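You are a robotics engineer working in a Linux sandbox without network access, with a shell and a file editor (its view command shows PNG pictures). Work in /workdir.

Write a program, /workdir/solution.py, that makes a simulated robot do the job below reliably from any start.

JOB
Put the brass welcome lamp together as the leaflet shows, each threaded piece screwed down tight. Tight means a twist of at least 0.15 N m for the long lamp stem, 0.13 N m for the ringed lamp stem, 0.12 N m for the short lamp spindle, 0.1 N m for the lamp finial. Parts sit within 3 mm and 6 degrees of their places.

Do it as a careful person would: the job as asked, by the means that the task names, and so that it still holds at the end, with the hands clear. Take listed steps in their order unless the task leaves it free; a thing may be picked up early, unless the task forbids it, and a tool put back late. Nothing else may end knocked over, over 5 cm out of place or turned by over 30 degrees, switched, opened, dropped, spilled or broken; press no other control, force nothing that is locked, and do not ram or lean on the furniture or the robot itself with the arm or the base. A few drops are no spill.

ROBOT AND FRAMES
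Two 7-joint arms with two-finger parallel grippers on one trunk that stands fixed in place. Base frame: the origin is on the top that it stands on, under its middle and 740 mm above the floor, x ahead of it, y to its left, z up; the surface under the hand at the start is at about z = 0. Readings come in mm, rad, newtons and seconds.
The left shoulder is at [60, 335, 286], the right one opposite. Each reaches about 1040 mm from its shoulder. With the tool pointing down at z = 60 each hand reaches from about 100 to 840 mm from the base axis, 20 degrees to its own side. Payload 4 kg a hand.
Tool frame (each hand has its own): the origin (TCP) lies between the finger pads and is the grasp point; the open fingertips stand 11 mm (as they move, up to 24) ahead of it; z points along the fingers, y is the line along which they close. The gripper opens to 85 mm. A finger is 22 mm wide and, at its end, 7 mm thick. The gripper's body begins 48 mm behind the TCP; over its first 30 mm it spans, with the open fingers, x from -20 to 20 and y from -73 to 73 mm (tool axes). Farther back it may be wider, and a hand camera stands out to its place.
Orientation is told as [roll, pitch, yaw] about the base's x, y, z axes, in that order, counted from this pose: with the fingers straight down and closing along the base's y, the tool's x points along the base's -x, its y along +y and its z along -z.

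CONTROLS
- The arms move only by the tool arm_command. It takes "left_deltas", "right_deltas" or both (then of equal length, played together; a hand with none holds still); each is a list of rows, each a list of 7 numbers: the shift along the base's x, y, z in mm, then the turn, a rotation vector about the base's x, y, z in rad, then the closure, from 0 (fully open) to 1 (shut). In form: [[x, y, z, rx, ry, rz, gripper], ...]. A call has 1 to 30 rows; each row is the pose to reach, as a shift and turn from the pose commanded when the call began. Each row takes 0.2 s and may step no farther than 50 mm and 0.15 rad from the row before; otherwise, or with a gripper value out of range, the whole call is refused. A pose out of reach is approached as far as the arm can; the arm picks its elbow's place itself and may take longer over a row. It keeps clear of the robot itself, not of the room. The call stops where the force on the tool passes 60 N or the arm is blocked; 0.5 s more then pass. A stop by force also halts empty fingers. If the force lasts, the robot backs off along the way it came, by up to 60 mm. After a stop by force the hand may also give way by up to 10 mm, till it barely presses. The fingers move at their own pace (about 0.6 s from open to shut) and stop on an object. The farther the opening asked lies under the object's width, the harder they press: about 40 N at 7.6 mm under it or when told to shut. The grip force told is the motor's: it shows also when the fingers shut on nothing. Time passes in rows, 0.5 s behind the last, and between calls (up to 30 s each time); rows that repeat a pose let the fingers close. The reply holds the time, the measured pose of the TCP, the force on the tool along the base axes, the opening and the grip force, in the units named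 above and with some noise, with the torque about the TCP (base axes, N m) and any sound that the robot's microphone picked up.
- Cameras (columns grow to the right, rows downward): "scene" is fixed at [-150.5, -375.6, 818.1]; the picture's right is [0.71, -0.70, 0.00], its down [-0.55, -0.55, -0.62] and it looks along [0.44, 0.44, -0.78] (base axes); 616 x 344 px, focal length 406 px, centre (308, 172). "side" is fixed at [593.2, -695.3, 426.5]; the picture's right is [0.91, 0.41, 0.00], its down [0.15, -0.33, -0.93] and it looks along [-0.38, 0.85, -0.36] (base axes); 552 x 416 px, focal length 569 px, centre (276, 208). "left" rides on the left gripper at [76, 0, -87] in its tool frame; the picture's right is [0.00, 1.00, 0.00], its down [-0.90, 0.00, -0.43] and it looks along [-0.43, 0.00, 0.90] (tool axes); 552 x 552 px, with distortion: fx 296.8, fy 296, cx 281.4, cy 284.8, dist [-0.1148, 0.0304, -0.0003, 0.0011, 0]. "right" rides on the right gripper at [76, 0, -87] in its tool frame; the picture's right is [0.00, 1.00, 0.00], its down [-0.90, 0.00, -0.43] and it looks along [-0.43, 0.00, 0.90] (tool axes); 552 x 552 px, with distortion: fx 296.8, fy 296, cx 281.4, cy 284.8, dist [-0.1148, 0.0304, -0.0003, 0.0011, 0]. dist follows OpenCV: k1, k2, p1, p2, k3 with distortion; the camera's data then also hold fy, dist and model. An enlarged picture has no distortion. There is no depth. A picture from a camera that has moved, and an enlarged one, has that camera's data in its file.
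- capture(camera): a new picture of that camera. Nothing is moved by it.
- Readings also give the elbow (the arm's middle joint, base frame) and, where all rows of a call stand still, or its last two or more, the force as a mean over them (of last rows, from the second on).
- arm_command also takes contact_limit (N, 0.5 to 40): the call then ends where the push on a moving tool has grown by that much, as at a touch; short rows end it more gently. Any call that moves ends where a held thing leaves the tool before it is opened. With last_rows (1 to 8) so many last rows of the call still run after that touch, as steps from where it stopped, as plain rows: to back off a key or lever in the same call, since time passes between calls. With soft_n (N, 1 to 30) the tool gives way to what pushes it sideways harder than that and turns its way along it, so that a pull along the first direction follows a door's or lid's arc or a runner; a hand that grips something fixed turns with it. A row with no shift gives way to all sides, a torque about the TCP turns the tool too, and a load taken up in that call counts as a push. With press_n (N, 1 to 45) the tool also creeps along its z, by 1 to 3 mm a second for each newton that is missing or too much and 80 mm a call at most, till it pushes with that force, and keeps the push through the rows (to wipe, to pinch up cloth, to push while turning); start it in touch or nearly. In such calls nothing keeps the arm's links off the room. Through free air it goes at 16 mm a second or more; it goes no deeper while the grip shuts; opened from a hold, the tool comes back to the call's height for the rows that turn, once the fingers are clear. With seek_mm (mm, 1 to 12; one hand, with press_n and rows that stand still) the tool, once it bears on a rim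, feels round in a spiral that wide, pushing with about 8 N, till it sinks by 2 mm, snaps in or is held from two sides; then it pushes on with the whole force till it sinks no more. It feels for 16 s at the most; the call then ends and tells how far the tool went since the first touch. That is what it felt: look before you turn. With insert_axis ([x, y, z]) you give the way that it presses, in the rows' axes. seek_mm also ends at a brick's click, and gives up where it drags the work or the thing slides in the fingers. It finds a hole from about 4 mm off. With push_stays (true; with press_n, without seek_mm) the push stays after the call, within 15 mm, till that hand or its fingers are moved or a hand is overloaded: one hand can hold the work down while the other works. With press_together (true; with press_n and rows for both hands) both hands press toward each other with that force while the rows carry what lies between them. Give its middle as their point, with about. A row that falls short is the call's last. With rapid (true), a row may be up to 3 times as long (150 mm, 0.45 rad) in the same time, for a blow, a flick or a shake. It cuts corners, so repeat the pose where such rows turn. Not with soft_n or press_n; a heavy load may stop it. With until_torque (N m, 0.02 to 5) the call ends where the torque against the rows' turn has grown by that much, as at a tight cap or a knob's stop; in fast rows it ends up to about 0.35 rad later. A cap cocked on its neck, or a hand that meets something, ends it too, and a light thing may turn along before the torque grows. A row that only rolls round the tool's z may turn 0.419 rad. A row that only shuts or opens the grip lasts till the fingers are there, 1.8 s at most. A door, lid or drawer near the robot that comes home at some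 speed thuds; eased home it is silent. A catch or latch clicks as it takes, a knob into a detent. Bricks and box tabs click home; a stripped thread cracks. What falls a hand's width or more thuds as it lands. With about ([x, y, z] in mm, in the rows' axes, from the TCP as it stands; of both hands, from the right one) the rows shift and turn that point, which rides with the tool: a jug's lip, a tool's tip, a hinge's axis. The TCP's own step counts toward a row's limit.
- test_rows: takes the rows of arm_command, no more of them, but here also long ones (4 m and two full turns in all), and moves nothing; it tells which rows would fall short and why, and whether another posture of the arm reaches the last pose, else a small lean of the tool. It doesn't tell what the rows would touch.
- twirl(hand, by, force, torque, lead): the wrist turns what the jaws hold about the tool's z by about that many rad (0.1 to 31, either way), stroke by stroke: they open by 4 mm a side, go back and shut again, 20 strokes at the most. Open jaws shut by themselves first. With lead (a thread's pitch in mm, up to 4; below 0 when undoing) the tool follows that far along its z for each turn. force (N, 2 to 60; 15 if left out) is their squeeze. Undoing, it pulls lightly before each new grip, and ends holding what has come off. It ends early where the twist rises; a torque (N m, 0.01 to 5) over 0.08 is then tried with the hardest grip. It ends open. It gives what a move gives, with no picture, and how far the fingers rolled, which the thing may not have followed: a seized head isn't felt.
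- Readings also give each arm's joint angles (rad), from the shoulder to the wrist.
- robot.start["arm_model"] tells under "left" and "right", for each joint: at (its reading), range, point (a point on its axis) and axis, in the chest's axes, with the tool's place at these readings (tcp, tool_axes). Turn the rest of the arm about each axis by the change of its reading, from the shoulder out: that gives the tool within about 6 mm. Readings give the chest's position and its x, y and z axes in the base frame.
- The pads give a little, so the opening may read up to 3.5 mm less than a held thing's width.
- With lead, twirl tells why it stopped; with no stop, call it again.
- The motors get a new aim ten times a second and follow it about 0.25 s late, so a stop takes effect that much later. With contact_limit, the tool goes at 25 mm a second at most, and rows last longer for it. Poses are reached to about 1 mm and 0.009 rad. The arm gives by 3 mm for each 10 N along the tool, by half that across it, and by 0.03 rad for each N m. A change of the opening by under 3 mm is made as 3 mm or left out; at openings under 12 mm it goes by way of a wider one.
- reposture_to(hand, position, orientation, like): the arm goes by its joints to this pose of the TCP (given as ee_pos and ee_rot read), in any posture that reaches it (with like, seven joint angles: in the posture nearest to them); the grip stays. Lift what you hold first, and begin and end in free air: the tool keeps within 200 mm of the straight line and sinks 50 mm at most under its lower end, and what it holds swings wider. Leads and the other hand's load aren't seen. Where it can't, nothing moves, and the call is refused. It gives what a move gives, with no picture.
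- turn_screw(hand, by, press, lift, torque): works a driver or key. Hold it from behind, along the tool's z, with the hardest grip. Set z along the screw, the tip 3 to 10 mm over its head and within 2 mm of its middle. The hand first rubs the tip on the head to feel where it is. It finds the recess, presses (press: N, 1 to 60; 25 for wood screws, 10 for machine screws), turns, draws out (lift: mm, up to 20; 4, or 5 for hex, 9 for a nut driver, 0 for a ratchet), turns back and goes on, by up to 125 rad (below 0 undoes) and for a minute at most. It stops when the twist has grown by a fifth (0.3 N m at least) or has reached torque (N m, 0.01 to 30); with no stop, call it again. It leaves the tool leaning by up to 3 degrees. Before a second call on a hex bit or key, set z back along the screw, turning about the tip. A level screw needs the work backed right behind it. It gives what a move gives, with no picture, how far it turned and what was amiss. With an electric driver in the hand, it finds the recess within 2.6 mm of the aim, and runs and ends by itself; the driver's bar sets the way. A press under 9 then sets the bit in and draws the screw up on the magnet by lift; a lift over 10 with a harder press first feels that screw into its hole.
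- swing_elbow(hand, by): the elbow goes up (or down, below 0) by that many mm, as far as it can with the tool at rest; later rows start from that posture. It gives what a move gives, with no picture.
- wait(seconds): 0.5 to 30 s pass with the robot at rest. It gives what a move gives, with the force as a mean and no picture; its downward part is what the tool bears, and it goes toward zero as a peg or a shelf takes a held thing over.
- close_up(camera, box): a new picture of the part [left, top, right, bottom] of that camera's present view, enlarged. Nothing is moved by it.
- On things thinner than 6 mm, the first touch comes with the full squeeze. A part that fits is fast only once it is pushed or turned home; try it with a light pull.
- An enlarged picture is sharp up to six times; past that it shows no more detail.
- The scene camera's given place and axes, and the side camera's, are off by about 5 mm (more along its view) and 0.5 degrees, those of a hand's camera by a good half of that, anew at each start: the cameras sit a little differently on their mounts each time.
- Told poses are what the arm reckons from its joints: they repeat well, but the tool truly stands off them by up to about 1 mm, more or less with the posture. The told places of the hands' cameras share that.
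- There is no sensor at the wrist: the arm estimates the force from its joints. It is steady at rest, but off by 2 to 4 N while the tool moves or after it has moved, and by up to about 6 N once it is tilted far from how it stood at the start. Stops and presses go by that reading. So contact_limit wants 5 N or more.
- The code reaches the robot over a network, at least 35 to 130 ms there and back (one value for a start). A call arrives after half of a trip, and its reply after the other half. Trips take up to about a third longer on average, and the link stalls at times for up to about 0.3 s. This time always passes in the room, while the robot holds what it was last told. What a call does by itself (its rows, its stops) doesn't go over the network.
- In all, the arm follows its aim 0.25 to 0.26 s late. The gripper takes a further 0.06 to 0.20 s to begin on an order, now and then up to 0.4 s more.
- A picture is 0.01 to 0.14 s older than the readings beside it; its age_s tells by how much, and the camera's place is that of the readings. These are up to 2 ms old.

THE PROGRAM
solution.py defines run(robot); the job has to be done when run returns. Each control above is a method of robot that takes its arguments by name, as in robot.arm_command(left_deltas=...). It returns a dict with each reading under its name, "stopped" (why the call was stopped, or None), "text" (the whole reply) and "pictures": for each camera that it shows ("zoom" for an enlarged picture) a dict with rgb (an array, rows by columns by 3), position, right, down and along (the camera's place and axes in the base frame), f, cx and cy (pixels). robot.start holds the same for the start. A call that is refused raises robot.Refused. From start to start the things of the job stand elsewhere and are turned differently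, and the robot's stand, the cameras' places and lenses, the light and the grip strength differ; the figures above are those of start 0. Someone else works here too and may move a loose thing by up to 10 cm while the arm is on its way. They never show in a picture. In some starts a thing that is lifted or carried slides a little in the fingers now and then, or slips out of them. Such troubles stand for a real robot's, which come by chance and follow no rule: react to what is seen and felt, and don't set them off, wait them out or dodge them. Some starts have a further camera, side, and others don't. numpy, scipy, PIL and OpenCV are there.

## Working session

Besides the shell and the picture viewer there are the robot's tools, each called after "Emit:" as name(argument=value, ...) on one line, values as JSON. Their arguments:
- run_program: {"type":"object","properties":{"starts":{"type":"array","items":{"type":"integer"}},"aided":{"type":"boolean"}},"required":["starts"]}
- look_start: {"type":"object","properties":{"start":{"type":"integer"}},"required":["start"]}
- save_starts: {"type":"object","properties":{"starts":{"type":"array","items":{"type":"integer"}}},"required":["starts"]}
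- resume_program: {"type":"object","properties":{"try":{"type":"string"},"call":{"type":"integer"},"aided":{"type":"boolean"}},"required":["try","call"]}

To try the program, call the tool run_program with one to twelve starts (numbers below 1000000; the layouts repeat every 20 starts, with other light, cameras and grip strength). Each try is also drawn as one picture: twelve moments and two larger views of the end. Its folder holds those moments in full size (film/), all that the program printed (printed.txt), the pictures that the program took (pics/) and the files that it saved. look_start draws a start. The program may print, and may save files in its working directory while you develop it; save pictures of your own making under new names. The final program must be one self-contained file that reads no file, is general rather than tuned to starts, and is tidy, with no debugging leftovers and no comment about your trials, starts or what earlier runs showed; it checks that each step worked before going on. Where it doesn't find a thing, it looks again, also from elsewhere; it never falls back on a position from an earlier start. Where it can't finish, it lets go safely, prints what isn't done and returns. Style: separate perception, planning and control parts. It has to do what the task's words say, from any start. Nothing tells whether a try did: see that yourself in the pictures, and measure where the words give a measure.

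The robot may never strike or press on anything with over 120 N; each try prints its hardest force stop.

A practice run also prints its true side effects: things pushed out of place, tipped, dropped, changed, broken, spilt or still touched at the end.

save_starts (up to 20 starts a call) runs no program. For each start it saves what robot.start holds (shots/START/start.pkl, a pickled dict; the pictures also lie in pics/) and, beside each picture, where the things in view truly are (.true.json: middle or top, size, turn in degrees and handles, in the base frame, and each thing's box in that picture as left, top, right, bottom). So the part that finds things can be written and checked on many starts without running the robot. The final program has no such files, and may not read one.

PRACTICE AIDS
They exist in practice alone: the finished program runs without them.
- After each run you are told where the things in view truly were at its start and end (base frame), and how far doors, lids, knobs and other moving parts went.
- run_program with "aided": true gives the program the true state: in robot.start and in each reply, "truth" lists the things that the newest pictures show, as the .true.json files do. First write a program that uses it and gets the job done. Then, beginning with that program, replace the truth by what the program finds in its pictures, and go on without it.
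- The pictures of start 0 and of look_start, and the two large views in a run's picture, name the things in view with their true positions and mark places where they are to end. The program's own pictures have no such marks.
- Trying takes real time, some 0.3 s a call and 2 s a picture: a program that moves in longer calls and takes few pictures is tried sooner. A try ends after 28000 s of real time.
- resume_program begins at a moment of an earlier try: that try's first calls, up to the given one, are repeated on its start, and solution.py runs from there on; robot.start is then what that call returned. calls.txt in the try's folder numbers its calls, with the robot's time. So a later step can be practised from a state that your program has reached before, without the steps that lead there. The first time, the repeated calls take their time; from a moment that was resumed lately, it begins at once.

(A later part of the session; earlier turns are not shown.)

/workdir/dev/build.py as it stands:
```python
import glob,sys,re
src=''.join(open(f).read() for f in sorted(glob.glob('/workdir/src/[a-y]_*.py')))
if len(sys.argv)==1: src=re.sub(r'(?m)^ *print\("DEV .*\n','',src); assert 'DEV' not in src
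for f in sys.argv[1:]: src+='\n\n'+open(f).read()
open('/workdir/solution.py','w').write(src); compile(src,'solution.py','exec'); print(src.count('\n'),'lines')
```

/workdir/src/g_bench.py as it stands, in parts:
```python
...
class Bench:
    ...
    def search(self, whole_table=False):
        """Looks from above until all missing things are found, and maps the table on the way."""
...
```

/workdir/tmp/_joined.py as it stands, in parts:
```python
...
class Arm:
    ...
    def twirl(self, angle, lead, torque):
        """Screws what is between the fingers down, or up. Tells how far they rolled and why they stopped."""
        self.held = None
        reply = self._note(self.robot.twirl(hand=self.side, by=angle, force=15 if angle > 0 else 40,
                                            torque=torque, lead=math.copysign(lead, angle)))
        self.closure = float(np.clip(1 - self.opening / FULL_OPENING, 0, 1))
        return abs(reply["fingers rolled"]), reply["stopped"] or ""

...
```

Emit:
run_program(starts=[60,61,62,63,64,65,66,67,68,69,70,71])

```text
start 60: the program ran to its end; ended at 1223 s after 509 calls; force stops 0; side effects: none; picture: runs/024_start60/film.png
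truly, at the start (base frame, mm): lamp foot middle [289.0, 28.0, 30.0], turned 164.0 degrees; lamp drip dish middle [445.0, 75.0, 8.0], turned 93.0 degrees; wide lamp collar middle [332.0, -117.0, 6.0], turned -136.0 degrees; lamp oil bowl middle [170.0, -216.0, 12.0], turned 108.0 degrees; small lamp collar middle [160.0, -34.0, 6.0], turned -141.0 degrees; long lamp stem middle [484.0, -119.0, 40.0], turned 27.0 degrees; ringed lamp stem middle [406.0, 307.0, 40.0], turned 130.0 degrees; short lamp spindle middle [236.0, 265.0, 25.0], turned 50.0 degrees; lamp finial middle [181.0, 132.0, 24.0], turned 91.0 degrees; lamp leaflet middle [647.0, 52.0, 133.0], turned -92.0 degrees; bell push module middle [360.0, -390.0, 17.0], turned -90.0 degrees; switch module middle [270.0, -390.0, 17.0], turned -90.0 degrees; cover frame middle [455.0, -460.0, 4.0], turned -90.0 degrees; pilot light module middle [360.0, -460.0, 16.0], turned -90.0 degrees
truly, at the end (base frame, mm): lamp foot middle [289.0, 28.0, 30.0], turned 155.0 degrees; lamp drip dish middle [289.0, 28.0, 43.0], turned 61.0 degrees; wide lamp collar middle [289.0, 28.0, 116.0], turned -123.0 degrees; lamp oil bowl middle [294.0, 31.0, 181.0], turned 125.0 degrees; small lamp collar middle [289.0, 29.0, 227.0], turned 155.0 degrees; long lamp stem middle [289.0, 28.0, 91.0], turned -99.0 degrees; ringed lamp stem middle [289.0, 28.0, 162.0], turned 57.0 degrees; short lamp spindle middle [289.0, 28.0, 217.0], turned -137.0 degrees; lamp finial middle [289.0, 28.0, 256.0], turned 28.0 degrees; switch module middle [270.0, -390.0, 17.0], turned -90.0 degrees; switch module middle [270.0, -460.0, 17.0], turned -90.0 degrees; bell push module middle [360.0, -390.0, 17.0], turned -90.0 degrees; pilot light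 module middle [360.0, -460.0, 16.0], turned -90.0 degrees; switch module middle [270.0, -530.0, 17.0], turned -90.0 degrees; fuse holder module middle [360.0, -530.0, 18.0], turned -90.0 degrees; cover frame middle [455.0, -460.0, 4.0], turned -90.0 degrees
Setback: the lamp oil bowl is not where it was
The lamp is put together.

start 61: the program ran to its end; ended at 1217 s after 462 calls; force stops 0; side effects: none; picture: runs/024_start61/film.png
truly, at the start (base frame, mm): lamp foot middle [259.0, 182.0, 30.0], turned 30.0 degrees; lamp drip dish middle [226.0, 362.0, 8.0], turned -52.0 degrees; wide lamp collar middle [336.0, -13.0, 6.0], turned 101.0 degrees; lamp oil bowl middle [282.0, -186.0, 12.0], turned -59.0 degrees; small lamp collar middle [393.0, 185.0, 6.0], turned 62.0 degrees; long lamp stem middle [430.0, -156.0, 40.0], turned -144.0 degrees; ringed lamp stem middle [377.0, 255.0, 40.0], turned 31.0 degrees; short lamp spindle middle [417.0, 12.0, 25.0], turned -106.0 degrees; lamp finial middle [471.0, 281.0, 24.0], turned 34.0 degrees; lamp leaflet middle [647.0, 47.0, 133.0], turned -86.0 degrees
truly, at the end (base frame, mm): lamp foot middle [259.0, 183.0, 30.0], turned 23.0 degrees; lamp drip dish middle [259.0, 182.0, 43.0], turned -105.0 degrees; wide lamp collar middle [259.0, 183.0, 116.0], turned 95.0 degrees; lamp oil bowl middle [256.0, 186.0, 181.0], turned -131.0 degrees; small lamp collar middle [260.0, 182.0, 227.0], turned 63.0 degrees; long lamp stem middle [259.0, 183.0, 91.0], turned -163.0 degrees; ringed lamp stem middle [259.0, 183.0, 162.0], turned -25.0 degrees; short lamp spindle middle [259.0, 183.0, 217.0], turned -129.0 degrees; lamp finial middle [259.0, 183.0, 256.0], turned -41.0 degrees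; switch module middle [270.0, -360.0, 17.0], turned -90.0 degrees; switch module middle [270.0, -430.0, 17.0], turned -90.0 degrees; pilot light module middle [360.0, -360.0, 16.0], turned -90.0 degrees; switch module middle [270.0, -290.0, 17.0], turned -90.0 degrees; fuse holder module middle [360.0, -430.0, 18.0], turned -90.0 degrees; bell push module middle [360.0, -290.0, 17.0], turned -90.0 degrees; cover frame middle [455.0, -360.0, 4.0], turned -90.0 degrees
The lamp is put together.

start 62: the program ran to its end; ended at 1284 s after 550 calls; force stops 0; side effects: none; picture: runs/024_start62/film.png
truly, at the start (base frame, mm): lamp foot middle [295.0, -69.0, 30.0], turned -91.0 degrees; lamp drip dish middle [340.0, 97.0, 8.0], turned -148.0 degrees; wide lamp collar middle [131.0, -87.0, 6.0], turned -50.0 degrees; lamp oil bowl middle [237.0, -261.0, 12.0], turned -127.0 degrees; small lamp collar middle [307.0, 350.0, 6.0], turned -134.0 degrees; long lamp stem middle [85.0, 41.0, 40.0], turned 144.0 degrees; ringed lamp stem middle [257.0, 231.0, 40.0], turned -92.0 degrees; short lamp spindle middle [227.0, 181.0, 25.0], turned 154.0 degrees; lamp finial middle [391.0, -102.0, 24.0], turned 50.0 degrees; lamp leaflet middle [552.0, 50.0, 133.0], turned -87.0 degrees
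truly, at the end (base frame, mm): lamp foot middle [296.0, -70.0, 30.0], turned -92.0 degrees; lamp drip dish middle [296.0, -70.0, 43.0], turned -163.0 degrees; wide lamp collar middle [296.0, -70.0, 116.0], turned -36.0 degrees; lamp oil bowl middle [298.0, -64.0, 181.0], turned 157.0 degrees; small lamp collar middle [296.0, -70.0, 227.0], turned 167.0 degrees; long lamp stem middle [296.0, -70.0, 91.0], turned 79.0 degrees; ringed lamp stem middle [296.0, -70.0, 162.0], turned 79.0 degrees; short lamp spindle middle [296.0, -70.0, 217.0], turned 98.0 degrees; lamp finial middle [296.0, -70.0, 256.0], turned -4.0 degrees; bell push module middle [260.0, -390.0, 17.0], turned -90.0 degrees; pilot light module middle [260.0, -460.0, 16.0], turned -90.0 degrees; switch module middle [170.0, -390.0, 17.0], turned -90.0 degrees; switch module middle [170.0, -460.0, 17.0], turned -90.0 degrees; cover frame middle [355.0, -460.0, 4.0], turned -90.0 degrees; fuse holder module middle [260.0, -530.0, 18.0], turned -90.0 degrees; switch module middle [170.0, -530.0, 17.0], turned -90.0 degrees
The lamp is put together.

start 63: the program ran to its end; ended at 1717 s after 580 calls; force stops 0; side effects: none; picture: runs/024_start63/film.png
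truly, at the start (base frame, mm): lamp foot middle [269.0, -48.0, 30.0], turned 47.0 degrees; lamp drip dish middle [159.0, 153.0, 8.0], turned 134.0 degrees; wide lamp collar middle [400.0, -85.0, 6.0], turned -32.0 degrees; lamp oil bowl middle [399.0, -361.0, 12.0], turned 101.0 degrees; small lamp collar middle [457.0, 107.0, 6.0], turned -59.0 degrees; long lamp stem middle [438.0, -210.0, 40.0], turned -23.0 degrees; ringed lamp stem middle [410.0, 25.0, 40.0], turned 117.0 degrees; short lamp spindle middle [496.0, -1.0, 25.0], turned 83.0 degrees; lamp finial middle [472.0, -70.0, 24.0], turned -93.0 degrees; lamp leaflet middle [654.0, -92.0, 133.0], turned -91.0 degrees
truly, at the end (base frame, mm): lamp foot middle [190.0, -52.0, 30.0], turned 38.0 degrees; lamp drip dish middle [191.0, -52.0, 43.0], turned 141.0 degrees; wide lamp collar middle [191.0, -51.0, 116.0], turned 0.0 degrees; lamp oil bowl middle [193.0, -47.0, 181.0], turned 158.0 degrees; small lamp collar middle [191.0, -52.0, 227.0], turned -40.0 degrees; long lamp stem middle [190.0, -52.0, 91.0], turned 0.0 degrees; ringed lamp stem middle [190.0, -52.0, 162.0], turned 111.0 degrees; short lamp spindle middle [190.0, -52.0, 217.0], turned -26.0 degrees; lamp finial middle [190.0, -52.0, 256.0], turned 163.0 degrees; switch module middle [270.0, -490.0, 17.0], turned -90.0 degrees; bell push module middle [360.0, -490.0, 17.0], turned -90.0 degrees; switch module middle [270.0, -560.0, 17.0], turned -90.0 degrees; pilot light module middle [360.0, -560.0, 16.0], turned -90.0 degrees; switch module middle [270.0, -630.0, 17.0], turned -90.0 degrees
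Setback: the lamp foot is not where it was
Setback: the short lamp spindle is not tight yet
Setback: the short lamp spindle is not tight yet
The lamp is put together.

start 64: the program ran to its end; ended at 1409 s after 544 calls; force stops 0; side effects: none; picture: runs/024_start64/film.png
truly, at the start (base frame, mm): lamp foot middle [219.0, 106.0, 30.0], turned 52.0 degrees; lamp drip dish middle [262.0, 372.0, 8.0], turned 43.0 degrees; wide lamp collar middle [286.0, -175.0, 6.0], turned -59.0 degrees; lamp oil bowl middle [451.0, -15.0, 12.0], turned 87.0 degrees; small lamp collar middle [407.0, 358.0, 6.0], turned 99.0 degrees; long lamp stem middle [419.0, -163.0, 40.0], turned -76.0 degrees; ringed lamp stem middle [492.0, 284.0, 40.0], turned -62.0 degrees; short lamp spindle middle [208.0, 250.0, 25.0], turned -147.0 degrees; lamp finial middle [371.0, 92.0, 24.0], turned 109.0 degrees; lamp leaflet middle [665.0, 110.0, 133.0], turned -90.0 degrees; bell push module middle [360.0, -340.0, 17.0], turned -90.0 degrees
truly, at the end (base frame, mm): lamp foot middle [219.0, 106.0, 30.0], turned 50.0 degrees; lamp drip dish middle [219.0, 107.0, 43.0], turned -30.0 degrees; wide lamp collar middle [219.0, 106.0, 116.0], turned -55.0 degrees; lamp oil bowl middle [225.0, 105.0, 181.0], turned 75.0 degrees; small lamp collar middle [220.0, 106.0, 227.0], turned 44.0 degrees; long lamp stem middle [219.0, 106.0, 91.0], turned -91.0 degrees; ringed lamp stem middle [219.0, 106.0, 162.0], turned -170.0 degrees; short lamp spindle middle [219.0, 106.0, 217.0], turned 70.0 degrees; lamp finial middle [219.0, 106.0, 256.0], turned 31.0 degrees; switch module middle [270.0, -410.0, 17.0], turned -90.0 degrees; switch module middle [270.0, -340.0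, 17.0], turned -90.0 degrees; pilot light module middle [360.0, -410.0, 16.0], turned -90.0 degrees; switch module middle [270.0, -480.0, 17.0], turned -90.0 degrees; bell push module middle [360.0, -340.0, 17.0], turned -90.0 degrees; fuse holder module middle [360.0, -480.0, 18.0], turned -90.0 degrees; cover frame middle [455.0, -410.0, 4.0], turned -90.0 degrees
Setback: the short lamp spindle is not tight yet
Setback: the lamp finial is not where it was
The lamp is put together.

start 65: the program ran to its end; ended at 1135 s after 458 calls; force stops 0; side effects: none; picture: runs/024_start65/film.png
truly, at the start (base frame, mm): lamp foot middle [331.0, 178.0, 30.0], turned 116.0 degrees; lamp drip dish middle [145.0, 78.0, 8.0], turned 104.0 degrees; wide lamp collar middle [148.0, -114.0, 6.0], turned -148.0 degrees; lamp oil bowl middle [433.0, -127.0, 12.0], turned -87.0 degrees; small lamp collar middle [460.0, 172.0, 6.0], turned 84.0 degrees; long lamp stem middle [401.0, 54.0, 40.0], turned 80.0 degrees; ringed lamp stem middle [472.0, 85.0, 40.0], turned 159.0 degrees; short lamp spindle middle [354.0, 351.0, 25.0], turned -156.0 degrees; lamp finial middle [281.0, 39.0, 24.0], turned -103.0 degrees; lamp leaflet middle [658.0, 177.0, 133.0], turned -87.0 degrees; bell push module middle [360.0, -290.0, 17.0], turned -90.0 degrees; switch module middle [270.0, -290.0, 17.0], turned -90.0 degrees; pilot light module middle [360.0, -360.0, 16.0], turned -90.0 degrees
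truly, at the end (base frame, mm): lamp foot middle [331.0, 178.0, 30.0], turned 116.0 degrees; lamp drip dish middle [331.0, 178.0, 43.0], turned 91.0 degrees; wide lamp collar middle [331.0, 178.0, 116.0], turned -105.0 degrees; lamp oil bowl middle [326.0, 177.0, 181.0], turned -72.0 degrees; small lamp collar middle [330.0, 178.0, 227.0], turned 84.0 degrees; long lamp stem middle [331.0, 178.0, 91.0], turned 76.0 degrees; ringed lamp stem middle [331.0, 178.0, 162.0], turned 146.0 degrees; short lamp spindle middle [331.0, 178.0, 217.0], turned 145.0 degrees; lamp finial middle [331.0, 178.0, 256.0], turned -103.0 degrees; switch module middle [270.0, -360.0, 17.0], turned -90.0 degrees; switch module middle [270.0, -430.0, 17.0], turned -90.0 degrees; pilot light module middle [360.0, -360.0, 16.0], turned -90.0 degrees; switch module middle [270.0, -290.0, 17.0], turned -90.0 degrees; fuse holder module middle [360.0, -430.0, 18.0], turned -90.0 degrees; bell push module middle [360.0, -290.0, 17.0], turned -90.0 degrees; cover frame middle [455.0, -360.0, 4.0], turned -90.0 degrees
The lamp is put together.

start 66: the program ran to its end; ended at 1130 s after 462 calls; force stops 0; side effects: none; picture: runs/024_start66/film.png
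truly, at the start (base frame, mm): lamp foot middle [250.0, -18.0, 30.0], turned 84.0 degrees; lamp drip dish middle [262.0, 159.0, 8.0], turned -40.0 degrees; wide lamp collar middle [474.0, -9.0, 6.0], turned 97.0 degrees; lamp oil bowl middle [259.0, -197.0, 12.0], turned 92.0 degrees; small lamp collar middle [366.0, 42.0, 6.0], turned -5.0 degrees; long lamp stem middle [102.0, -3.0, 40.0], turned -150.0 degrees; ringed lamp stem middle [467.0, -123.0, 40.0], turned 67.0 degrees; short lamp spindle middle [420.0, 286.0, 25.0], turned 83.0 degrees; lamp finial middle [360.0, -73.0, 24.0], turned 71.0 degrees; bell push module middle [360.0, -390.0, 17.0], turned -90.0 degrees; cover frame middle [455.0, -460.0, 4.0], turned -90.0 degrees; pilot light module middle [360.0, -460.0, 16.0], turned -90.0 degrees; switch module middle [270.0, -390.0, 17.0], turned -90.0 degrees; switch module middle [270.0, -460.0, 17.0], turned -90.0 degrees; fuse holder module middle [360.0, -530.0, 18.0], turned -90.0 degrees; lamp leaflet middle [650.0, -1.0, 133.0], turned -91.0 degrees
truly, at the end (base frame, mm): lamp foot middle [250.0, -19.0, 30.0], turned 84.0 degrees; lamp drip dish middle [249.0, -18.0, 43.0], turned -41.0 degrees; wide lamp collar middle [250.0, -18.0, 116.0], turned 9.0 degrees; lamp oil bowl middle [255.0, -20.0, 181.0], turned 76.0 degrees; small lamp collar middle [250.0, -19.0, 227.0], turned -54.0 degrees; long lamp stem middle [250.0, -19.0, 91.0], turned -140.0 degrees; ringed lamp stem middle [250.0, -19.0, 162.0], turned 147.0 degrees; short lamp spindle middle [250.0, -19.0, 217.0], turned -10.0 degrees; lamp finial middle [250.0, -19.0, 256.0], turned 27.0 degrees; switch module middle [270.0, -390.0, 17.0], turned -90.0 degrees; switch module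 middle [270.0, -460.0, 17.0], turned -90.0 degrees; bell push module middle [360.0, -390.0, 17.0], turned -90.0 degrees; pilot light module middle [360.0, -460.0, 16.0], turned -90.0 degrees; switch module middle [270.0, -530.0, 17.0], turned -90.0 degrees; fuse holder module middle [360.0, -530.0, 18.0], turned -90.0 degrees; cover frame middle [455.0, -460.0, 4.0], turned -90.0 degrees
The lamp is put together.

start 67: the program ran to its end; ended at 907 s after 546 calls; force stops 0; side effects: none; picture: runs/024_start67/film.png
truly, at the start (base frame, mm): lamp foot middle [335.0, -144.0, 30.0], turned -103.0 degrees; lamp drip dish middle [185.0, 93.0, 8.0], turned -7.0 degrees; wide lamp collar middle [237.0, -273.0, 6.0], turned 173.0 degrees; lamp oil bowl middle [360.0, -325.0, 12.0], turned -173.0 degrees; small lamp collar middle [389.0, 9.0, 6.0], turned -108.0 degrees; long lamp stem middle [223.0, -50.0, 40.0], turned 30.0 degrees; ringed lamp stem middle [318.0, 100.0, 40.0], turned -25.0 degrees; short lamp spindle middle [329.0, -26.0, 25.0], turned 136.0 degrees; lamp finial middle [413.0, 181.0, 24.0], turned -89.0 degrees; lamp leaflet middle [597.0, -78.0, 133.0], turned -94.0 degrees; bell push module middle [310.0, -440.0, 17.0], turned -90.0 degrees; cover frame middle [405.0, -510.0, 4.0], turned -90.0 degrees; pilot light module middle [310.0, -510.0, 16.0], turned -90.0 degrees; switch module middle [220.0, -440.0, 17.0], turned -90.0 degrees
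truly, at the end (base frame, mm): lamp foot middle [334.0, -143.0, 30.0], turned -102.0 degrees; lamp drip dish middle [334.0, -143.0, 43.0], turned -47.0 degrees; wide lamp collar middle [334.0, -144.0, 116.0], turned 129.0 degrees; lamp oil bowl middle [331.0, -139.0, 181.0], turned -138.0 degrees; small lamp collar middle [389.0, 9.0, 6.0], turned -108.0 degrees; long lamp stem middle [334.0, -143.0, 91.0], turned -15.0 degrees; ringed lamp stem middle [334.0, -143.0, 162.0], turned -65.0 degrees; short lamp spindle middle [379.0, -59.0, 11.0], turned 37.0 degrees; lamp finial middle [413.0, 181.0, 24.0], turned -89.0 degrees; bell push module middle [310.0, -440.0, 17.0], turned -90.0 degrees; switch module middle [220.0, -440.0, 17.0], turned -90.0 degrees; pilot light module middle [310.0, -510.0, 16.0], turned -90.0 degrees; switch module middle [220.0, -510.0, 17.0], turned -90.0 degrees; fuse holder module middle [310.0, -580.0, 18.0], turned -90.0 degrees; cover frame middle [405.0, -510.0, 4.0], turned -90.0 degrees; switch module middle [220.0, -580.0, 17.0], turned -90.0 degrees
Setback: the short lamp spindle has slipped out of the hand
Setback: the short lamp spindle cannot be stood up
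Setback: the short lamp spindle cannot be stood up
Setback: the short lamp spindle cannot be stood up
Setback: the short lamp spindle cannot be stood up
Setback: the short lamp spindle cannot be stood up
Setback: the short lamp spindle cannot be stood up
Setback: the short lamp spindle cannot be stood up
Setback: the short lamp spindle cannot be stood up
Setback: the short lamp spindle cannot be stood up
Not done: short lamp spindle, small lamp collar, lamp finial

start 68: the program ran to its end; ended at 1244 s after 503 calls; force stops 0; side effects: none; picture: runs/024_start68/film.png
truly, at the start (base frame, mm): lamp foot middle [215.0, -82.0, 30.0], turned -92.0 degrees; lamp drip dish middle [231.0, 170.0, 8.0], turned 123.0 degrees; wide lamp collar middle [154.0, -193.0, 6.0], turned 105.0 degrees; lamp oil bowl middle [300.0, -234.0, 12.0], turned 132.0 degrees; small lamp collar middle [391.0, -61.0, 6.0], turned 104.0 degrees; long lamp stem middle [80.0, -100.0, 40.0], turned -144.0 degrees; ringed lamp stem middle [228.0, 22.0, 40.0], turned -149.0 degrees; short lamp spindle middle [277.0, 34.0, 25.0], turned 90.0 degrees; lamp finial middle [352.0, -10.0, 24.0], turned 97.0 degrees; lamp leaflet middle [536.0, -91.0, 133.0], turned -90.0 degrees; bell push module middle [260.0, -490.0, 17.0], turned -90.0 degrees; switch module middle [170.0, -490.0, 17.0], turned -90.0 degrees
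truly, at the end (base frame, mm): lamp foot middle [216.0, -82.0, 30.0], turned -94.0 degrees; lamp drip dish middle [215.0, -82.0, 43.0], turned 89.0 degrees; wide lamp collar middle [216.0, -82.0, 116.0], turned 126.0 degrees; lamp oil bowl middle [218.0, -87.0, 181.0], turned 18.0 degrees; small lamp collar middle [216.0, -82.0, 227.0], turned 171.0 degrees; long lamp stem middle [216.0, -82.0, 91.0], turned -134.0 degrees; ringed lamp stem middle [216.0, -82.0, 162.0], turned -105.0 degrees; short lamp spindle middle [216.0, -82.0, 217.0], turned -32.0 degrees; lamp finial middle [216.0, -82.0, 256.0], turned -74.0 degrees; bell push module middle [260.0, -490.0, 17.0], turned -90.0 degrees; switch module middle [170.0, -490.0, 17.0], turned -90.0 degrees; pilot light module middle [260.0, -560.0, 16.0], turned -90.0 degrees; switch module middle [170.0, -560.0, 17.0], turned -90.0 degrees; cover frame middle [355.0, -560.0, 4.0], turned -90.0 degrees; fuse holder module middle [260.0, -630.0, 18.0], turned -90.0 degrees
Setback: the short lamp spindle has slipped out of the hand
Setback: the small lamp collar has slipped out of the hand
The lamp is put together.

start 69: the program ran to its end; ended at 1167 s after 477 calls; force stops 0; side effects: none; picture: runs/024_start69/film.png
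truly, at the start (base frame, mm): lamp foot middle [322.0, 62.0, 30.0], turned -159.0 degrees; lamp drip dish middle [260.0, 357.0, 8.0], turned 53.0 degrees; wide lamp collar middle [255.0, -111.0, 6.0], turned -98.0 degrees; lamp oil bowl middle [422.0, -104.0, 12.0], turned 23.0 degrees; small lamp collar middle [469.0, 225.0, 6.0], turned -128.0 degrees; long lamp stem middle [511.0, 20.0, 40.0], turned -3.0 degrees; ringed lamp stem middle [378.0, 244.0, 40.0], turned 19.0 degrees; short lamp spindle middle [457.0, 368.0, 25.0], turned 177.0 degrees; lamp finial middle [454.0, 23.0, 24.0], turned -103.0 degrees; lamp leaflet middle [657.0, -14.0, 133.0], turned -88.0 degrees; bell push module middle [360.0, -340.0, 17.0], turned -90.0 degrees; switch module middle [270.0, -340.0, 17.0], turned -90.0 degrees
truly, at the end (base frame, mm): lamp foot middle [322.0, 62.0, 30.0], turned -160.0 degrees; lamp drip dish middle [321.0, 62.0, 43.0], turned 6.0 degrees; wide lamp collar middle [322.0, 62.0, 116.0], turned -32.0 degrees; lamp oil bowl middle [323.0, 57.0, 181.0], turned 22.0 degrees; small lamp collar middle [322.0, 62.0, 227.0], turned -159.0 degrees; long lamp stem middle [322.0, 62.0, 91.0], turned 170.0 degrees; ringed lamp stem middle [322.0, 62.0, 162.0], turned -33.0 degrees; short lamp spindle middle [322.0, 62.0, 217.0], turned 101.0 degrees; lamp finial middle [322.0, 62.0, 256.0], turned -142.0 degrees; switch module middle [270.0, -410.0, 17.0], turned -90.0 degrees; switch module middle [270.0, -340.0, 17.0], turned -90.0 degrees; pilot light module middle [360.0, -410.0, 16.0], turned -90.0 degrees; switch module middle [270.0, -480.0, 17.0], turned -90.0 degrees; bell push module middle [360.0, -340.0, 17.0], turned -90.0 degrees; fuse holder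 module middle [360.0, -480.0, 18.0], turned -90.0 degrees; cover frame middle [455.0, -410.0, 4.0], turned -90.0 degrees
Setback: the wide lamp collar is not where it was
The lamp is put together.

start 70: the program ran to its end; ended at 1228 s after 529 calls; force stops 0; side effects: none; picture: runs/024_start70/film.png
truly, at the start (base frame, mm): lamp foot middle [355.0, -147.0, 30.0], turned -14.0 degrees; lamp drip dish middle [294.0, 110.0, 8.0], turned -15.0 degrees; wide lamp collar middle [302.0, -304.0, 6.0], turned 122.0 degrees; lamp oil bowl middle [428.0, -314.0, 12.0], turned -95.0 degrees; small lamp collar middle [216.0, -133.0, 6.0], turned -175.0 degrees; long lamp stem middle [406.0, 32.0, 40.0], turned -96.0 degrees; ringed lamp stem middle [136.0, 218.0, 40.0], turned 104.0 degrees; short lamp spindle middle [522.0, 129.0, 25.0], turned -85.0 degrees; lamp finial middle [267.0, -26.0, 24.0], turned -101.0 degrees; bell push module middle [360.0, -490.0, 17.0], turned -90.0 degrees; pilot light module middle [360.0, -560.0, 16.0], turned -90.0 degrees; lamp leaflet middle [660.0, -104.0, 133.0], turned -91.0 degrees; cover frame middle [455.0, -560.0, 4.0], turned -90.0 degrees; switch module middle [270.0, -490.0, 17.0], turned -90.0 degrees; fuse holder module middle [360.0, -630.0, 18.0], turned -90.0 degrees; switch module middle [270.0, -560.0, 17.0], turned -90.0 degrees
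truly, at the end (base frame, mm): lamp foot middle [355.0, -147.0, 30.0], turned -15.0 degrees; lamp drip dish middle [355.0, -146.0, 43.0], turned -46.0 degrees; wide lamp collar middle [355.0, -147.0, 116.0], turned 155.0 degrees; lamp oil bowl middle [351.0, -150.0, 181.0], turned -59.0 degrees; small lamp collar middle [355.0, -147.0, 227.0], turned 136.0 degrees; long lamp stem middle [355.0, -147.0, 91.0], turned -126.0 degrees; ringed lamp stem middle [355.0, -147.0, 162.0], turned 129.0 degrees; short lamp spindle middle [355.0, -147.0, 217.0], turned 158.0 degrees; lamp finial middle [355.0, -147.0, 256.0], turned -162.0 degrees; switch module middle [270.0, -490.0, 17.0], turned -90.0 degrees; bell push module middle [360.0, -490.0, 17.0], turned -90.0 degrees; switch module middle [270.0, -560.0, 17.0], turned -90.0 degrees; pilot light module middle [360.0, -560.0, 16.0], turned -90.0 degrees; switch module middle [270.0, -630.0, 17.0], turned -90.0 degrees
Setback: the ringed lamp stem has shifted in the hand
Setback: the lamp oil bowl has slipped out of the hand
Setback: the lamp oil bowl is not where it was
Setback: the lamp oil bowl has slipped out of the hand
Setback: the lamp oil bowl has slipped out of the hand
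The lamp is put together.

start 71: the program ran to its end; ended at 1149 s after 454 calls; force stops 0; side effects: none; picture: runs/024_start71/film.png
truly, at the start (base frame, mm): lamp foot middle [348.0, 44.0, 30.0], turned -80.0 degrees; lamp drip dish middle [174.0, -9.0, 8.0], turned 146.0 degrees; wide lamp collar middle [265.0, -205.0, 6.0], turned 16.0 degrees; lamp oil bowl middle [434.0, -201.0, 12.0], turned -49.0 degrees; small lamp collar middle [244.0, 189.0, 6.0], turned 160.0 degrees; long lamp stem middle [383.0, 179.0, 40.0], turned 38.0 degrees; ringed lamp stem middle [93.0, 118.0, 40.0], turned -103.0 degrees; short lamp spindle middle [361.0, 333.0, 25.0], turned 73.0 degrees; lamp finial middle [455.0, -94.0, 24.0], turned -63.0 degrees; lamp leaflet middle [655.0, 20.0, 133.0], turned -89.0 degrees; bell push module middle [360.0, -390.0, 17.0], turned -90.0 degrees; cover frame middle [455.0, -460.0, 4.0], turned -90.0 degrees; pilot light module middle [360.0, -460.0, 16.0], turned -90.0 degrees; switch module middle [270.0, -390.0, 17.0], turned -90.0 degrees; switch module middle [270.0, -460.0, 17.0], turned -90.0 degrees; fuse holder module middle [360.0, -530.0, 18.0], turned -90.0 degrees
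truly, at the end (base frame, mm): lamp foot middle [349.0, 44.0, 30.0], turned -80.0 degrees; lamp drip dish middle [349.0, 45.0, 43.0], turned 122.0 degrees; wide lamp collar middle [349.0, 45.0, 116.0], turned -15.0 degrees; lamp oil bowl middle [348.0, 39.0, 181.0], turned -12.0 degrees; small lamp collar middle [349.0, 45.0, 227.0], turned 137.0 degrees; long lamp stem middle [349.0, 44.0, 91.0], turned 12.0 degrees; ringed lamp stem middle [349.0, 44.0, 162.0], turned -162.0 degrees; short lamp spindle middle [349.0, 44.0, 217.0], turned 1.0 degrees; lamp finial middle [349.0, 44.0, 256.0], turned -73.0 degrees; switch module middle [270.0, -390.0, 17.0], turned -90.0 degrees; switch module middle [270.0, -460.0, 17.0], turned -90.0 degrees; bell push module middle [360.0, -390.0, 17.0], turned -90.0 degrees; pilot light module middle [360.0, -460.0, 16.0], turned -90.0 degrees; switch module middle [270.0, -530.0, 17.0], turned -90.0 degrees; fuse holder module middle [360.0, -530.0, 18.0], turned -90.0 degrees; cover frame middle [455.0, -460.0, 4.0], turned -90.0 degrees
The lamp is put together.
```

```bash
cd /workdir && python3 dev/build.py dev/hooks.py
```

```text
1888 lines
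```

Emit:
run_program(starts=[67,63])

```text
start 67: the program ran to its end; ended at 1322 s after 575 calls; force stops 0; side effects: none; picture: runs/025_start67/film.png
truly, at the start (base frame, mm): lamp foot middle [335.0, -144.0, 30.0], turned -103.0 degrees; lamp drip dish middle [185.0, 93.0, 8.0], turned -7.0 degrees; wide lamp collar middle [237.0, -273.0, 6.0], turned 173.0 degrees; lamp oil bowl middle [360.0, -325.0, 12.0], turned -173.0 degrees; small lamp collar middle [389.0, 9.0, 6.0], turned -108.0 degrees; long lamp stem middle [223.0, -50.0, 40.0], turned 30.0 degrees; ringed lamp stem middle [318.0, 100.0, 40.0], turned -25.0 degrees; short lamp spindle middle [329.0, -26.0, 25.0], turned 136.0 degrees; lamp finial middle [413.0, 181.0, 24.0], turned -89.0 degrees; lamp leaflet middle [597.0, -78.0, 133.0], turned -94.0 degrees; bell push module middle [310.0, -440.0, 17.0], turned -90.0 degrees; cover frame middle [405.0, -510.0, 4.0], turned -90.0 degrees; pilot light module middle [310.0, -510.0, 16.0], turned -90.0 degrees; switch module middle [220.0, -440.0, 17.0], turned -90.0 degrees
truly, at the end (base frame, mm): lamp foot middle [335.0, -144.0, 30.0], turned -103.0 degrees; lamp drip dish middle [336.0, -144.0, 43.0], turned -48.0 degrees; wide lamp collar middle [335.0, -144.0, 116.0], turned 130.0 degrees; lamp oil bowl middle [332.0, -142.0, 181.0], turned -128.0 degrees; small lamp collar middle [336.0, -144.0, 227.0], turned -132.0 degrees; long lamp stem middle [335.0, -144.0, 91.0], turned -13.0 degrees; ringed lamp stem middle [335.0, -144.0, 162.0], turned -65.0 degrees; short lamp spindle middle [335.0, -144.0, 217.0], turned -33.0 degrees; lamp finial middle [335.0, -144.0, 256.0], turned -156.0 degrees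; bell push module middle [310.0, -440.0, 17.0], turned -90.0 degrees; switch module middle [220.0, -440.0, 17.0], turned -90.0 degrees; pilot light module middle [310.0, -510.0, 16.0], turned -90.0 degrees; switch module middle [220.0, -510.0, 17.0], turned -90.0 degrees; fuse holder module middle [310.0, -580.0, 18.0], turned -90.0 degrees; cover frame middle [405.0, -510.0, 4.0], turned -90.0 degrees; switch module middle [220.0, -580.0, 17.0], turned -90.0 degrees
                                                                                                                                                                                                                                                                                                                                                                                                                                                                                                                                                                                                                                                                                                                                                                                                                                                                                                                                                                                                                                                                                                                                                                                                                                                                                                                                                                                                                                                                                                                                                                                                                                                                                                                                                                                                                                                                                                                                                                                                       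                                                                                                                                                                                                                                                                                                                                                                                                                                                                                                                                                     .
END 1322.2 lamp finial elbows 383 473

start 63: the program ran to its end; ended at 3547 s after 797 calls; force stops 0; side effects: none; picture: runs/025_start63/film.png
truly, at the start (base frame, mm): lamp foot middle [269.0, -48.0, 30.0], turned 47.0 degrees; lamp drip dish middle [159.0, 153.0, 8.0], turned 134.0 degrees; wide lamp collar middle [400.0, -85.0, 6.0], turned -32.0 degrees; lamp oil bowl middle [399.0, -361.0, 12.0], turned 101.0 degrees; small lamp collar middle [457.0, 107.0, 6.0], turned -59.0 degrees; long lamp stem middle [438.0, -210.0, 40.0], turned -23.0 degrees; ringed lamp stem middle [410.0, 25.0, 40.0], turned 117.0 degrees; short lamp spindle middle [496.0, -1.0, 25.0], turned 83.0 degrees; lamp finial middle [472.0, -70.0, 24.0], turned -93.0 degrees; lamp leaflet middle [654.0, -92.0, 133.0], turned -91.0 degrees
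truly, at the end (base frame, mm): lamp foot middle [268.0, -48.0, 30.0], turned 42.0 degrees; lamp drip dish middle [268.0, -48.0, 43.0], turned 106.0 degrees; wide lamp collar middle [269.0, -48.0, 116.0], turned -6.0 degrees; lamp oil bowl middle [270.0, -44.0, 181.0], turned 152.0 degrees; small lamp collar middle [457.0, 107.0, 6.0], turned -59.0 degrees; long lamp stem middle [268.0, -48.0, 91.0], turned -6.0 degrees; ringed lamp stem middle [268.0, -48.0, 162.0], turned 106.0 degrees; short lamp spindle middle [268.0, -48.0, 217.0], turned -30.0 degrees; lamp finial middle [472.0, -70.0, 24.0], turned -93.0 degrees; switch module middle [270.0, -490.0, 17.0], turned -90.0 degrees; bell push module middle [360.0, -490.0, 17.0], turned -90.0 degrees; switch module middle [270.0, -560.0, 17.0], turned -90.0 degrees; pilot light module middle [360.0, -560.0, 16.0], turned -90.0 degrees; switch module middle [270.0, -630.0, 17.0], turned -90.0 degrees
                                                                                                                                                                                                                                                                                                                                                                                                                                                                                                                                                                                                                                                                                                                                                                                                                                                                                                                                                                                                                                                                                                                                                                                                                                                                                                                                                                                                                                                                                       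                                                                                                                                                                                                                                                                                                                                                                                                                                                                                                                                                                                                                                                                                                                                                                                                                                                                                                                                                                                                                                                                   .
END 3547.1 lamp oil bowl elbows 356 361
```

```bash
cd /workdir && grep -n "pick_up" runs/025_start63/printed.txt | cut -c1-150; awk '/pick_up.*spindle/{f=1} f' runs/025_start63/printed.txt | cut -c1-200 | sed -n '1,48p'
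```

```text
8:[95 v30] pick_up right lamp drip dish roll 3.08 tilt 0.0 held [-0.01, -0.02, 28.5] w 28.8 F 32.4
16:[132 v35] pick_up right long lamp stem roll 3.09 tilt 0.0 held [0.08, -0.09, 41.8] w 29.7 F 32.0
32:[286 v40] pick_up right wide lamp collar roll 3.04 tilt 0.0 held [-0.37, 0.04, 22.7] w 50.1 F 32.1
40:[324 v45] pick_up right ringed lamp stem roll 3.14 tilt 0.0 held [0.02, -0.06, 40.1] w 25.2 F 31.6
57:[483 v50] pick_up right lamp oil bowl roll 3.24 tilt 0.0 held [0.27, -0.0, 31.6] w 23.5 F 31.8
65:[522 v55] pick_up right short lamp spindle roll 4.85 tilt 0.0 held [-0.26, -0.04, 27.4] w 23.5 F 31.6
[522 v55] pick_up right short lamp spindle roll 4.85 tilt 0.0 held [-0.26, -0.04, 27.4] w 23.5 F 31.6
[530 v55] swing True right lean 0.00 q [0.59, 0.09, -0.04, 1.93, 0.0, 1.13, 0.3]
[530 v56] spot lamp foot [268.72, -47.88]  z -0.50 sup 0.99/0.99
DEV hold [-0.059 -0.054 -0.279 -0.    -0.001 -0.001] 1.0 [-0.072 -0.052 -0.261 -0.    -0.002  0.001] 1.0
DEV depth short lamp spindle [0.38 0.39 6.38] [-0.1, -0.8, 1.4] True
DEV twirl 1.553 None [ 0.6 -0.5 33. ] [-0.002 -0.007  0.   ] 1.6 [-0.047  0.019] 36.1
DEV twirl 3.107 None [ 0.2 -0.4 32.9] [-0.002  0.003  0.   ] 0.84 [-0.031  0.007] 36.1
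DEV twirl 3.107 None [ 0.1 -0.1 32.2] [0.002 0.    0.   ] 0.84 [-0.044  0.007] 36.1
DEV twirl 3.107 None [ 0.3 -0.5 31.8] [ 0.002 -0.002  0.   ] 0.84 [-0.051  0.01 ] 36.4
DEV twirl 3.107 None [ 0.1 -0.3 30.8] [-0.001 -0.     0.   ] 0.84 [-0.052  0.014] 37.2
DEV twirl 3.107 None [ 0.1 -0.1 30.3] [-0.002 -0.002  0.   ] 0.84 [-0.058  0.016] 36.4
DEV twirl 3.107 None [ 0.1  0.1 29.6] [-0.     0.001  0.   ] 0.84 [-0.058  0.014] 36.1
DEV twirl 3.107 None [-0.  -0.7 29.2] [0.005 0.001 0.   ] 0.84 [-0.061  0.01 ] 36.1
DEV twirl 3.107 None [ 0.2 -0.4 28.7] [ 0.004 -0.004  0.   ] 0.84 [-0.059  0.016] 36.1
DEV twirl 3.107 None [ 0.1 -0.  28. ] [ 0.    -0.002  0.   ] 0.85 [-0.059  0.016] 35.6
DEV twirl 3.107 None [-0.1 -0.2 27.1] [ 0.002 -0.002  0.   ] 0.85 [-0.058  0.014] 35.6
DEV twirl 3.107 None [-0.  -0.6 26.6] [ 0.002 -0.002  0.   ] 0.84 [-0.056  0.014] 35.3
DEV twirl 2.461 the twist at the wrist rose to the torque asked for [-0.   0.1 26.2] [-0.001 -0.006  0.   ] 3.44 [-0.475  0.133] 35.3
DEV twirl 0.297 the twist at the wrist rose to the torque asked for [-0.  -0.1 25.9] [-0.002  0.002  0.   ] 3.6 [-0.503  0.138] 36.4
DEV twirl 0.314 the twist at the wrist rose to the torque asked for [-0.  -0.2 25.7] [-0.001  0.002  0.   ] 3.61 [-0.504  0.14 ] 36.4
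DEV twirl 0.297 the twist at the wrist rose to the torque asked for [ 0.1 -0.  25.6] [-0.002  0.     0.   ] 3.61 [-0.504  0.14 ] 36.4
DEV twirl 0.297 the twist at the wrist rose to the torque asked for [ 0.3  0.2 25.8] [-0.002  0.     0.   ] 3.61 [-0.504  0.14 ] 36.4
DEV twirl 0.297 the twist at the wrist rose to the torque asked for [-0.   0.2 25.5] [-0.002  0.     0.   ] 3.62 [-0.506  0.141] 36.4
DEV twirl 0.297 the twist at the wrist rose to the torque asked for [ 0.1  0.4 25.4] [-0.002  0.     0.   ] 3.62 [-0.504  0.14 ] 36.4
DEV twirl 0.297 the twist at the wrist rose to the torque asked for [ 0.1  0.2 25.3] [-0.002  0.     0.   ] 3.61 [-0.503  0.14 ] 36.4
Setback: the short lamp spindle is not tight yet
DEV seat [-0.408 -0.212 -0.47   0.001] 1.0 1.0 42
DEV twirl 0.297 the twist at the wrist rose to the torque asked for [ 0.6  0.4 26.7] [ 0.005 -0.001  0.   ] 3.56 [-0.503  0.133] 36.4
DEV twirl 0.297 the twist at the wrist rose to the torque asked for [ 0.6  1.  26.7] [-0.002  0.002  0.   ] 3.55 [-0.499  0.136] 36.4
DEV twirl 0.297 the twist at the wrist rose to the torque asked for [ 0.5  0.2 26.6] [-0.002  0.     0.   ] 3.57 [-0.501  0.138] 36.4
DEV twirl 0.297 the twist at the wrist rose to the torque asked for [ 0.4 -0.1 26.4] [-0.001  0.     0.   ] 3.59 [-0.504  0.14 ] 36.4
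DEV twirl 0.297 the twist at the wrist rose to the torque asked for [ 0.5 -0.1 26.1] [-0.001  0.     0.   ] 3.59 [-0.504  0.14 ] 36.4
DEV twirl 0.297 the twist at the wrist rose to the torque asked for [ 0.5 -0.1 26. ] [-0.002  0.     0.   ] 3.59 [-0.503  0.14 ] 36.4
DEV twirl 0.314 the twist at the wrist rose to the torque asked for [ 0.5 -0.1 26. ] [-0.002  0.     0.   ] 3.58 [-0.501  0.14 ] 36.4
DEV twirl 0.297 the twist at the wrist rose to the torque asked for [ 0.6  0.3 25.8] [-0.002  0.002  0.   ] 3.6 [-0.503  0.14 ] 36.4
DEV twirl 0.297 the twist at the wrist rose to the torque asked for [ 0.5  0.2 25.6] [-0.003  0.003  0.   ] 3.6 [-0.504  0.14 ] 36.4
DEV twirl 0.297 the twist at the wrist rose to the torque asked for [ 0.2  0.4 25.6] [-0.003  0.002  0.   ] 3.61 [-0.506  0.141] 36.4
DEV twirl 0.297 the twist at the wrist rose to the torque asked for [ 0.2 -0.2 25.6] [-0.003  0.     0.   ] 3.62 [-0.506  0.141] 36.4
DEV twirl 0.297 the twist at the wrist rose to the torque asked for [ 0.5  0.4 25.7] [-0.003  0.002  0.   ] 3.6 [-0.503  0.14 ] 36.4
DEV twirl 0.297 the twist at the wrist rose to the torque asked for [ 0.3 -0.1 25.4] [-0.004  0.001  0.   ] 3.6 [-0.503  0.14 ] 36.4
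DEV twirl 0.297 the twist at the wrist rose to the torque asked for [ 0.3  0.1 25.3] [-0.003  0.001  0.   ] 3.6 [-0.503  0.141] 36.4
DEV twirl 0.297 the twist at the wrist rose to the torque asked for [ 0.5  0.8 25.3] [-0.004  0.001  0.   ] 3.62 [-0.506  0.143] 36.4
DEV twirl 0.297 the twist at the wrist rose to the torque asked for [ 0.4  1.2 25.4] [-0.003  0.     0.   ] 3.61 [-0.504  0.143] 36.4
DEV twirl 0.297 the twist at the wrist rose to the torque asked for [ 0.2  0.2 25.4] [-0.003  0.001  0.   ] 3.61 [-0.503  0.141] 36.4
DEV twirl 0.297 the twist at the wrist rose to the torque asked for [ 0.1 -0.1 25.4] [-0.004  0.003  0.   ] 3.61 [-0.503  0.14 ] 36.4
DEV twirl 0.297 the twist at the wrist rose to the torque asked for [ 0.2 -0.  25.2] [0.002 0.002 0.   ] 3.61 [-0.503  0.136] 36.4
DEV twirl 0.297 the twist at the wrist rose to the torque asked for [ 0.2 -0.  25.1] [ 0.003 -0.     0.   ] 3.61 [-0.503  0.136] 36.4
Setback: the short lamp spindle is not tight yet
```

```bash
cd /workdir && python3 - <<'E'
import glob,re,collections
for f in sorted(glob.glob('runs/02[0-35]_*/printed.txt')):
    seq=[];out=[];piece=''
    for l in open(f):
        m=re.search(r'pick_up (\w+) (.*) roll .* F (\S+)',l)
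        if m: piece=m[2].replace('lamp ','').split()[0][:4]; F=m[3]
        if l.startswith('DEV twirl'):
            w=l.split(); 
            if w[3]!='None': seq.append(w[2][:4]+('' if 'asked' in l else 's' if 'slip' in l else '?'))
        elif seq and (l.startswith('DEV seat') or l.startswith('Setback')):
            if len(seq)>2 : out.append(piece+':'+','.join(seq[:7]))
            seq=[]
    print(f[5:16],F,' | '.join(out[:4]))
E
grep -n twirl runs/025_start63/calls.txt | sed -n '27,30p' | cut -c1-300; grep -h "DEV twirl" runs/0[12]*/printed.txt | sed -E 's/DEV twirl [0-9.]+ //; s/ *\[.*//' | sort | uniq -c
```

```text
020_start30 36.9 shor:2.88,0.36,0.36,0.01
020_start31 37.9 shor:2.82,0.36,0.38,1.03,1.03,0.03
020_start32 39.7 
020_start33 21.1 shor:6.40,0.97,3.36,1.25,1.25,0.03
020_start34 41.2 
020_start35 40.3 shor:2.86,0.19,0.19,0.03
020_start36 30.7 
020_start37 26.1 
020_start38 31.7 shor:2.74,1.03,1.03,0.73,0.03
020_start39 42.5 
020_start43 32.4 
020_start49 27.0 shor:3.47,0.19,0.19,0.19,0.19,0.03 | fini:3.21,0.29,0.29,0.29,0.29,0.26,0.03
021_start49 27.0 
022_start33 20.6 
022_start37 27.3 shor:2.56,1.03,0.03
022_start40 37.9 shor:2.46,0.27,0.01
022_start41 35.1 shor:1.76,0.38,0.03
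022_start42 27.5 
022_start44 42.1 
022_start45 30.1 shor:2.46,1.03,1.04,0.52,0.03
022_start46 44.0 
022_start48 36.8 shor:2.56,0.20,0.29,0.29,0.29,0.29,0.29 | shor:0.29,0.36,0.36,0.36,0.38,0.36,0.38
022_start54 24.2 long:2.04,0.38,0.0 | shor:1.76,0.36,0.38,0.90,0.90,0.90,1.13 | shor:0.90,0.90,0.90,0.90,0.90,0.90,1.39
022_start56 44.0 shor:2.46,0.29,0.29,0.29,0.36,0.38,0.36 | shor:0.36,0.36,0.01
022_start59 41.4 
023_start20 40.3 long:0.36,0.71,0.0
023_start21 43.1 shor:2.46,0.29,0.01
023_start22 23.7 shor:2.56,0.19,0.03
023_start23 26.2 
023_start25 31.2 
023_start26 36.6 shor:2.56,0.38,0.01
023_start28 40.8 
023_start29 31.9 shor:2.56,0.19,0.19,0.19,0.29,0.01
023_start34 40.9 
023_start45 29.6 
025_start63 31.6 shor:2.46,0.29,0.31,0.29,0.29,0.29,0.29 | shor:0.29,0.29,0.29,0.29,0.29,0.29,0.31 | shor:0.29,0.29,0.31,0.34,0.29,0.29,0.31 | shor:0.29,0.29,0.29,0.29,0.29,0.29,0.29
025_start67 37.7 
313:313 711.9 s twirl
316:316 728.5 s twirl
319:319 760.3 s twirl
321:321 774.6 s twirl
   1181 None
      1 it has come off its thread and is still held
      1 it turns too hard, or the strokes slip, at about 0.23 N m
      1 it turns too hard, or the strokes slip, at about 0.25 N m
    704 the twist at the wrist rose to the torque asked for
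```

```bash
cd /workdir && sed -n '305,345p' runs/025_start63/calls.txt | tr '\n' ';' | cut -c1-900; cat > solution.py <<'E'
import numpy as np
def run(robot):
    print(robot.start["text"][:600])
    def back(a):
        n=max(1,int(abs(a)/0.14)+1)
        c=1-36/85
        r=robot.arm_command(right_deltas=[[0,0,0,0,0,a*(k+1)/n,c] for k in range(n)]+[[0,0,0,0,0,a,c]])
    for f,t in [(15,.27),(15,.27),(25,.27),(25,.27),(40,.27),(40,.27),(60,.27),(15,.2),(10,.2),(30,.2),(40,.35),(40,.27)]:
        r=robot.twirl(hand="right",by=3.1,force=f,torque=t,lead=1.0)
        print(f,t,r["fingers rolled"],r["stopped"],r["clock"],r["right_ee_pos"],r["right_ee_rot"])
        back(r["fingers rolled"])
    print(r["text"])
E
```

```text
305 667.5 s arm_command;306 669.0 s arm_command;307 678.3 s twirl;308 684.1 s arm_command;309 685.7 s arm_command;310 695.0 s twirl;311 701.0 s arm_command;312 702.6 s arm_command;313 711.9 s twirl;314 717.7 s arm_command;315 719.2 s arm_command;316 728.5 s twirl;317 734.3 s arm_command;318 735.9 s arm_command;319 760.3 s twirl;320 762.1 s arm_command;321 774.6 s twirl;322 776.2 s arm_command;323 789.0 s twirl;324 790.5 s arm_command;325 803.0 s twirl;326 804.5 s arm_command;327 817.0 s twirl;328 818.6 s arm_command;329 831.0 s twirl;330 832.5 s arm_command;331 845.0 s twirl;332 846.5 s arm_command;333 859.0 s twirl;334 860.2 s arm_command;335 861.6 s arm_command;336 862.9 s arm_command;337 864.3 s arm_command;338 864.5 s test_rows;339 865.9 s arm_command;340 866.0 s close_up;341 867.9 s arm_command;342 868.0 s test_rows;343 870.0 s arm_command;344 873.8 s arm_command;345 876.2 s arm_com
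```

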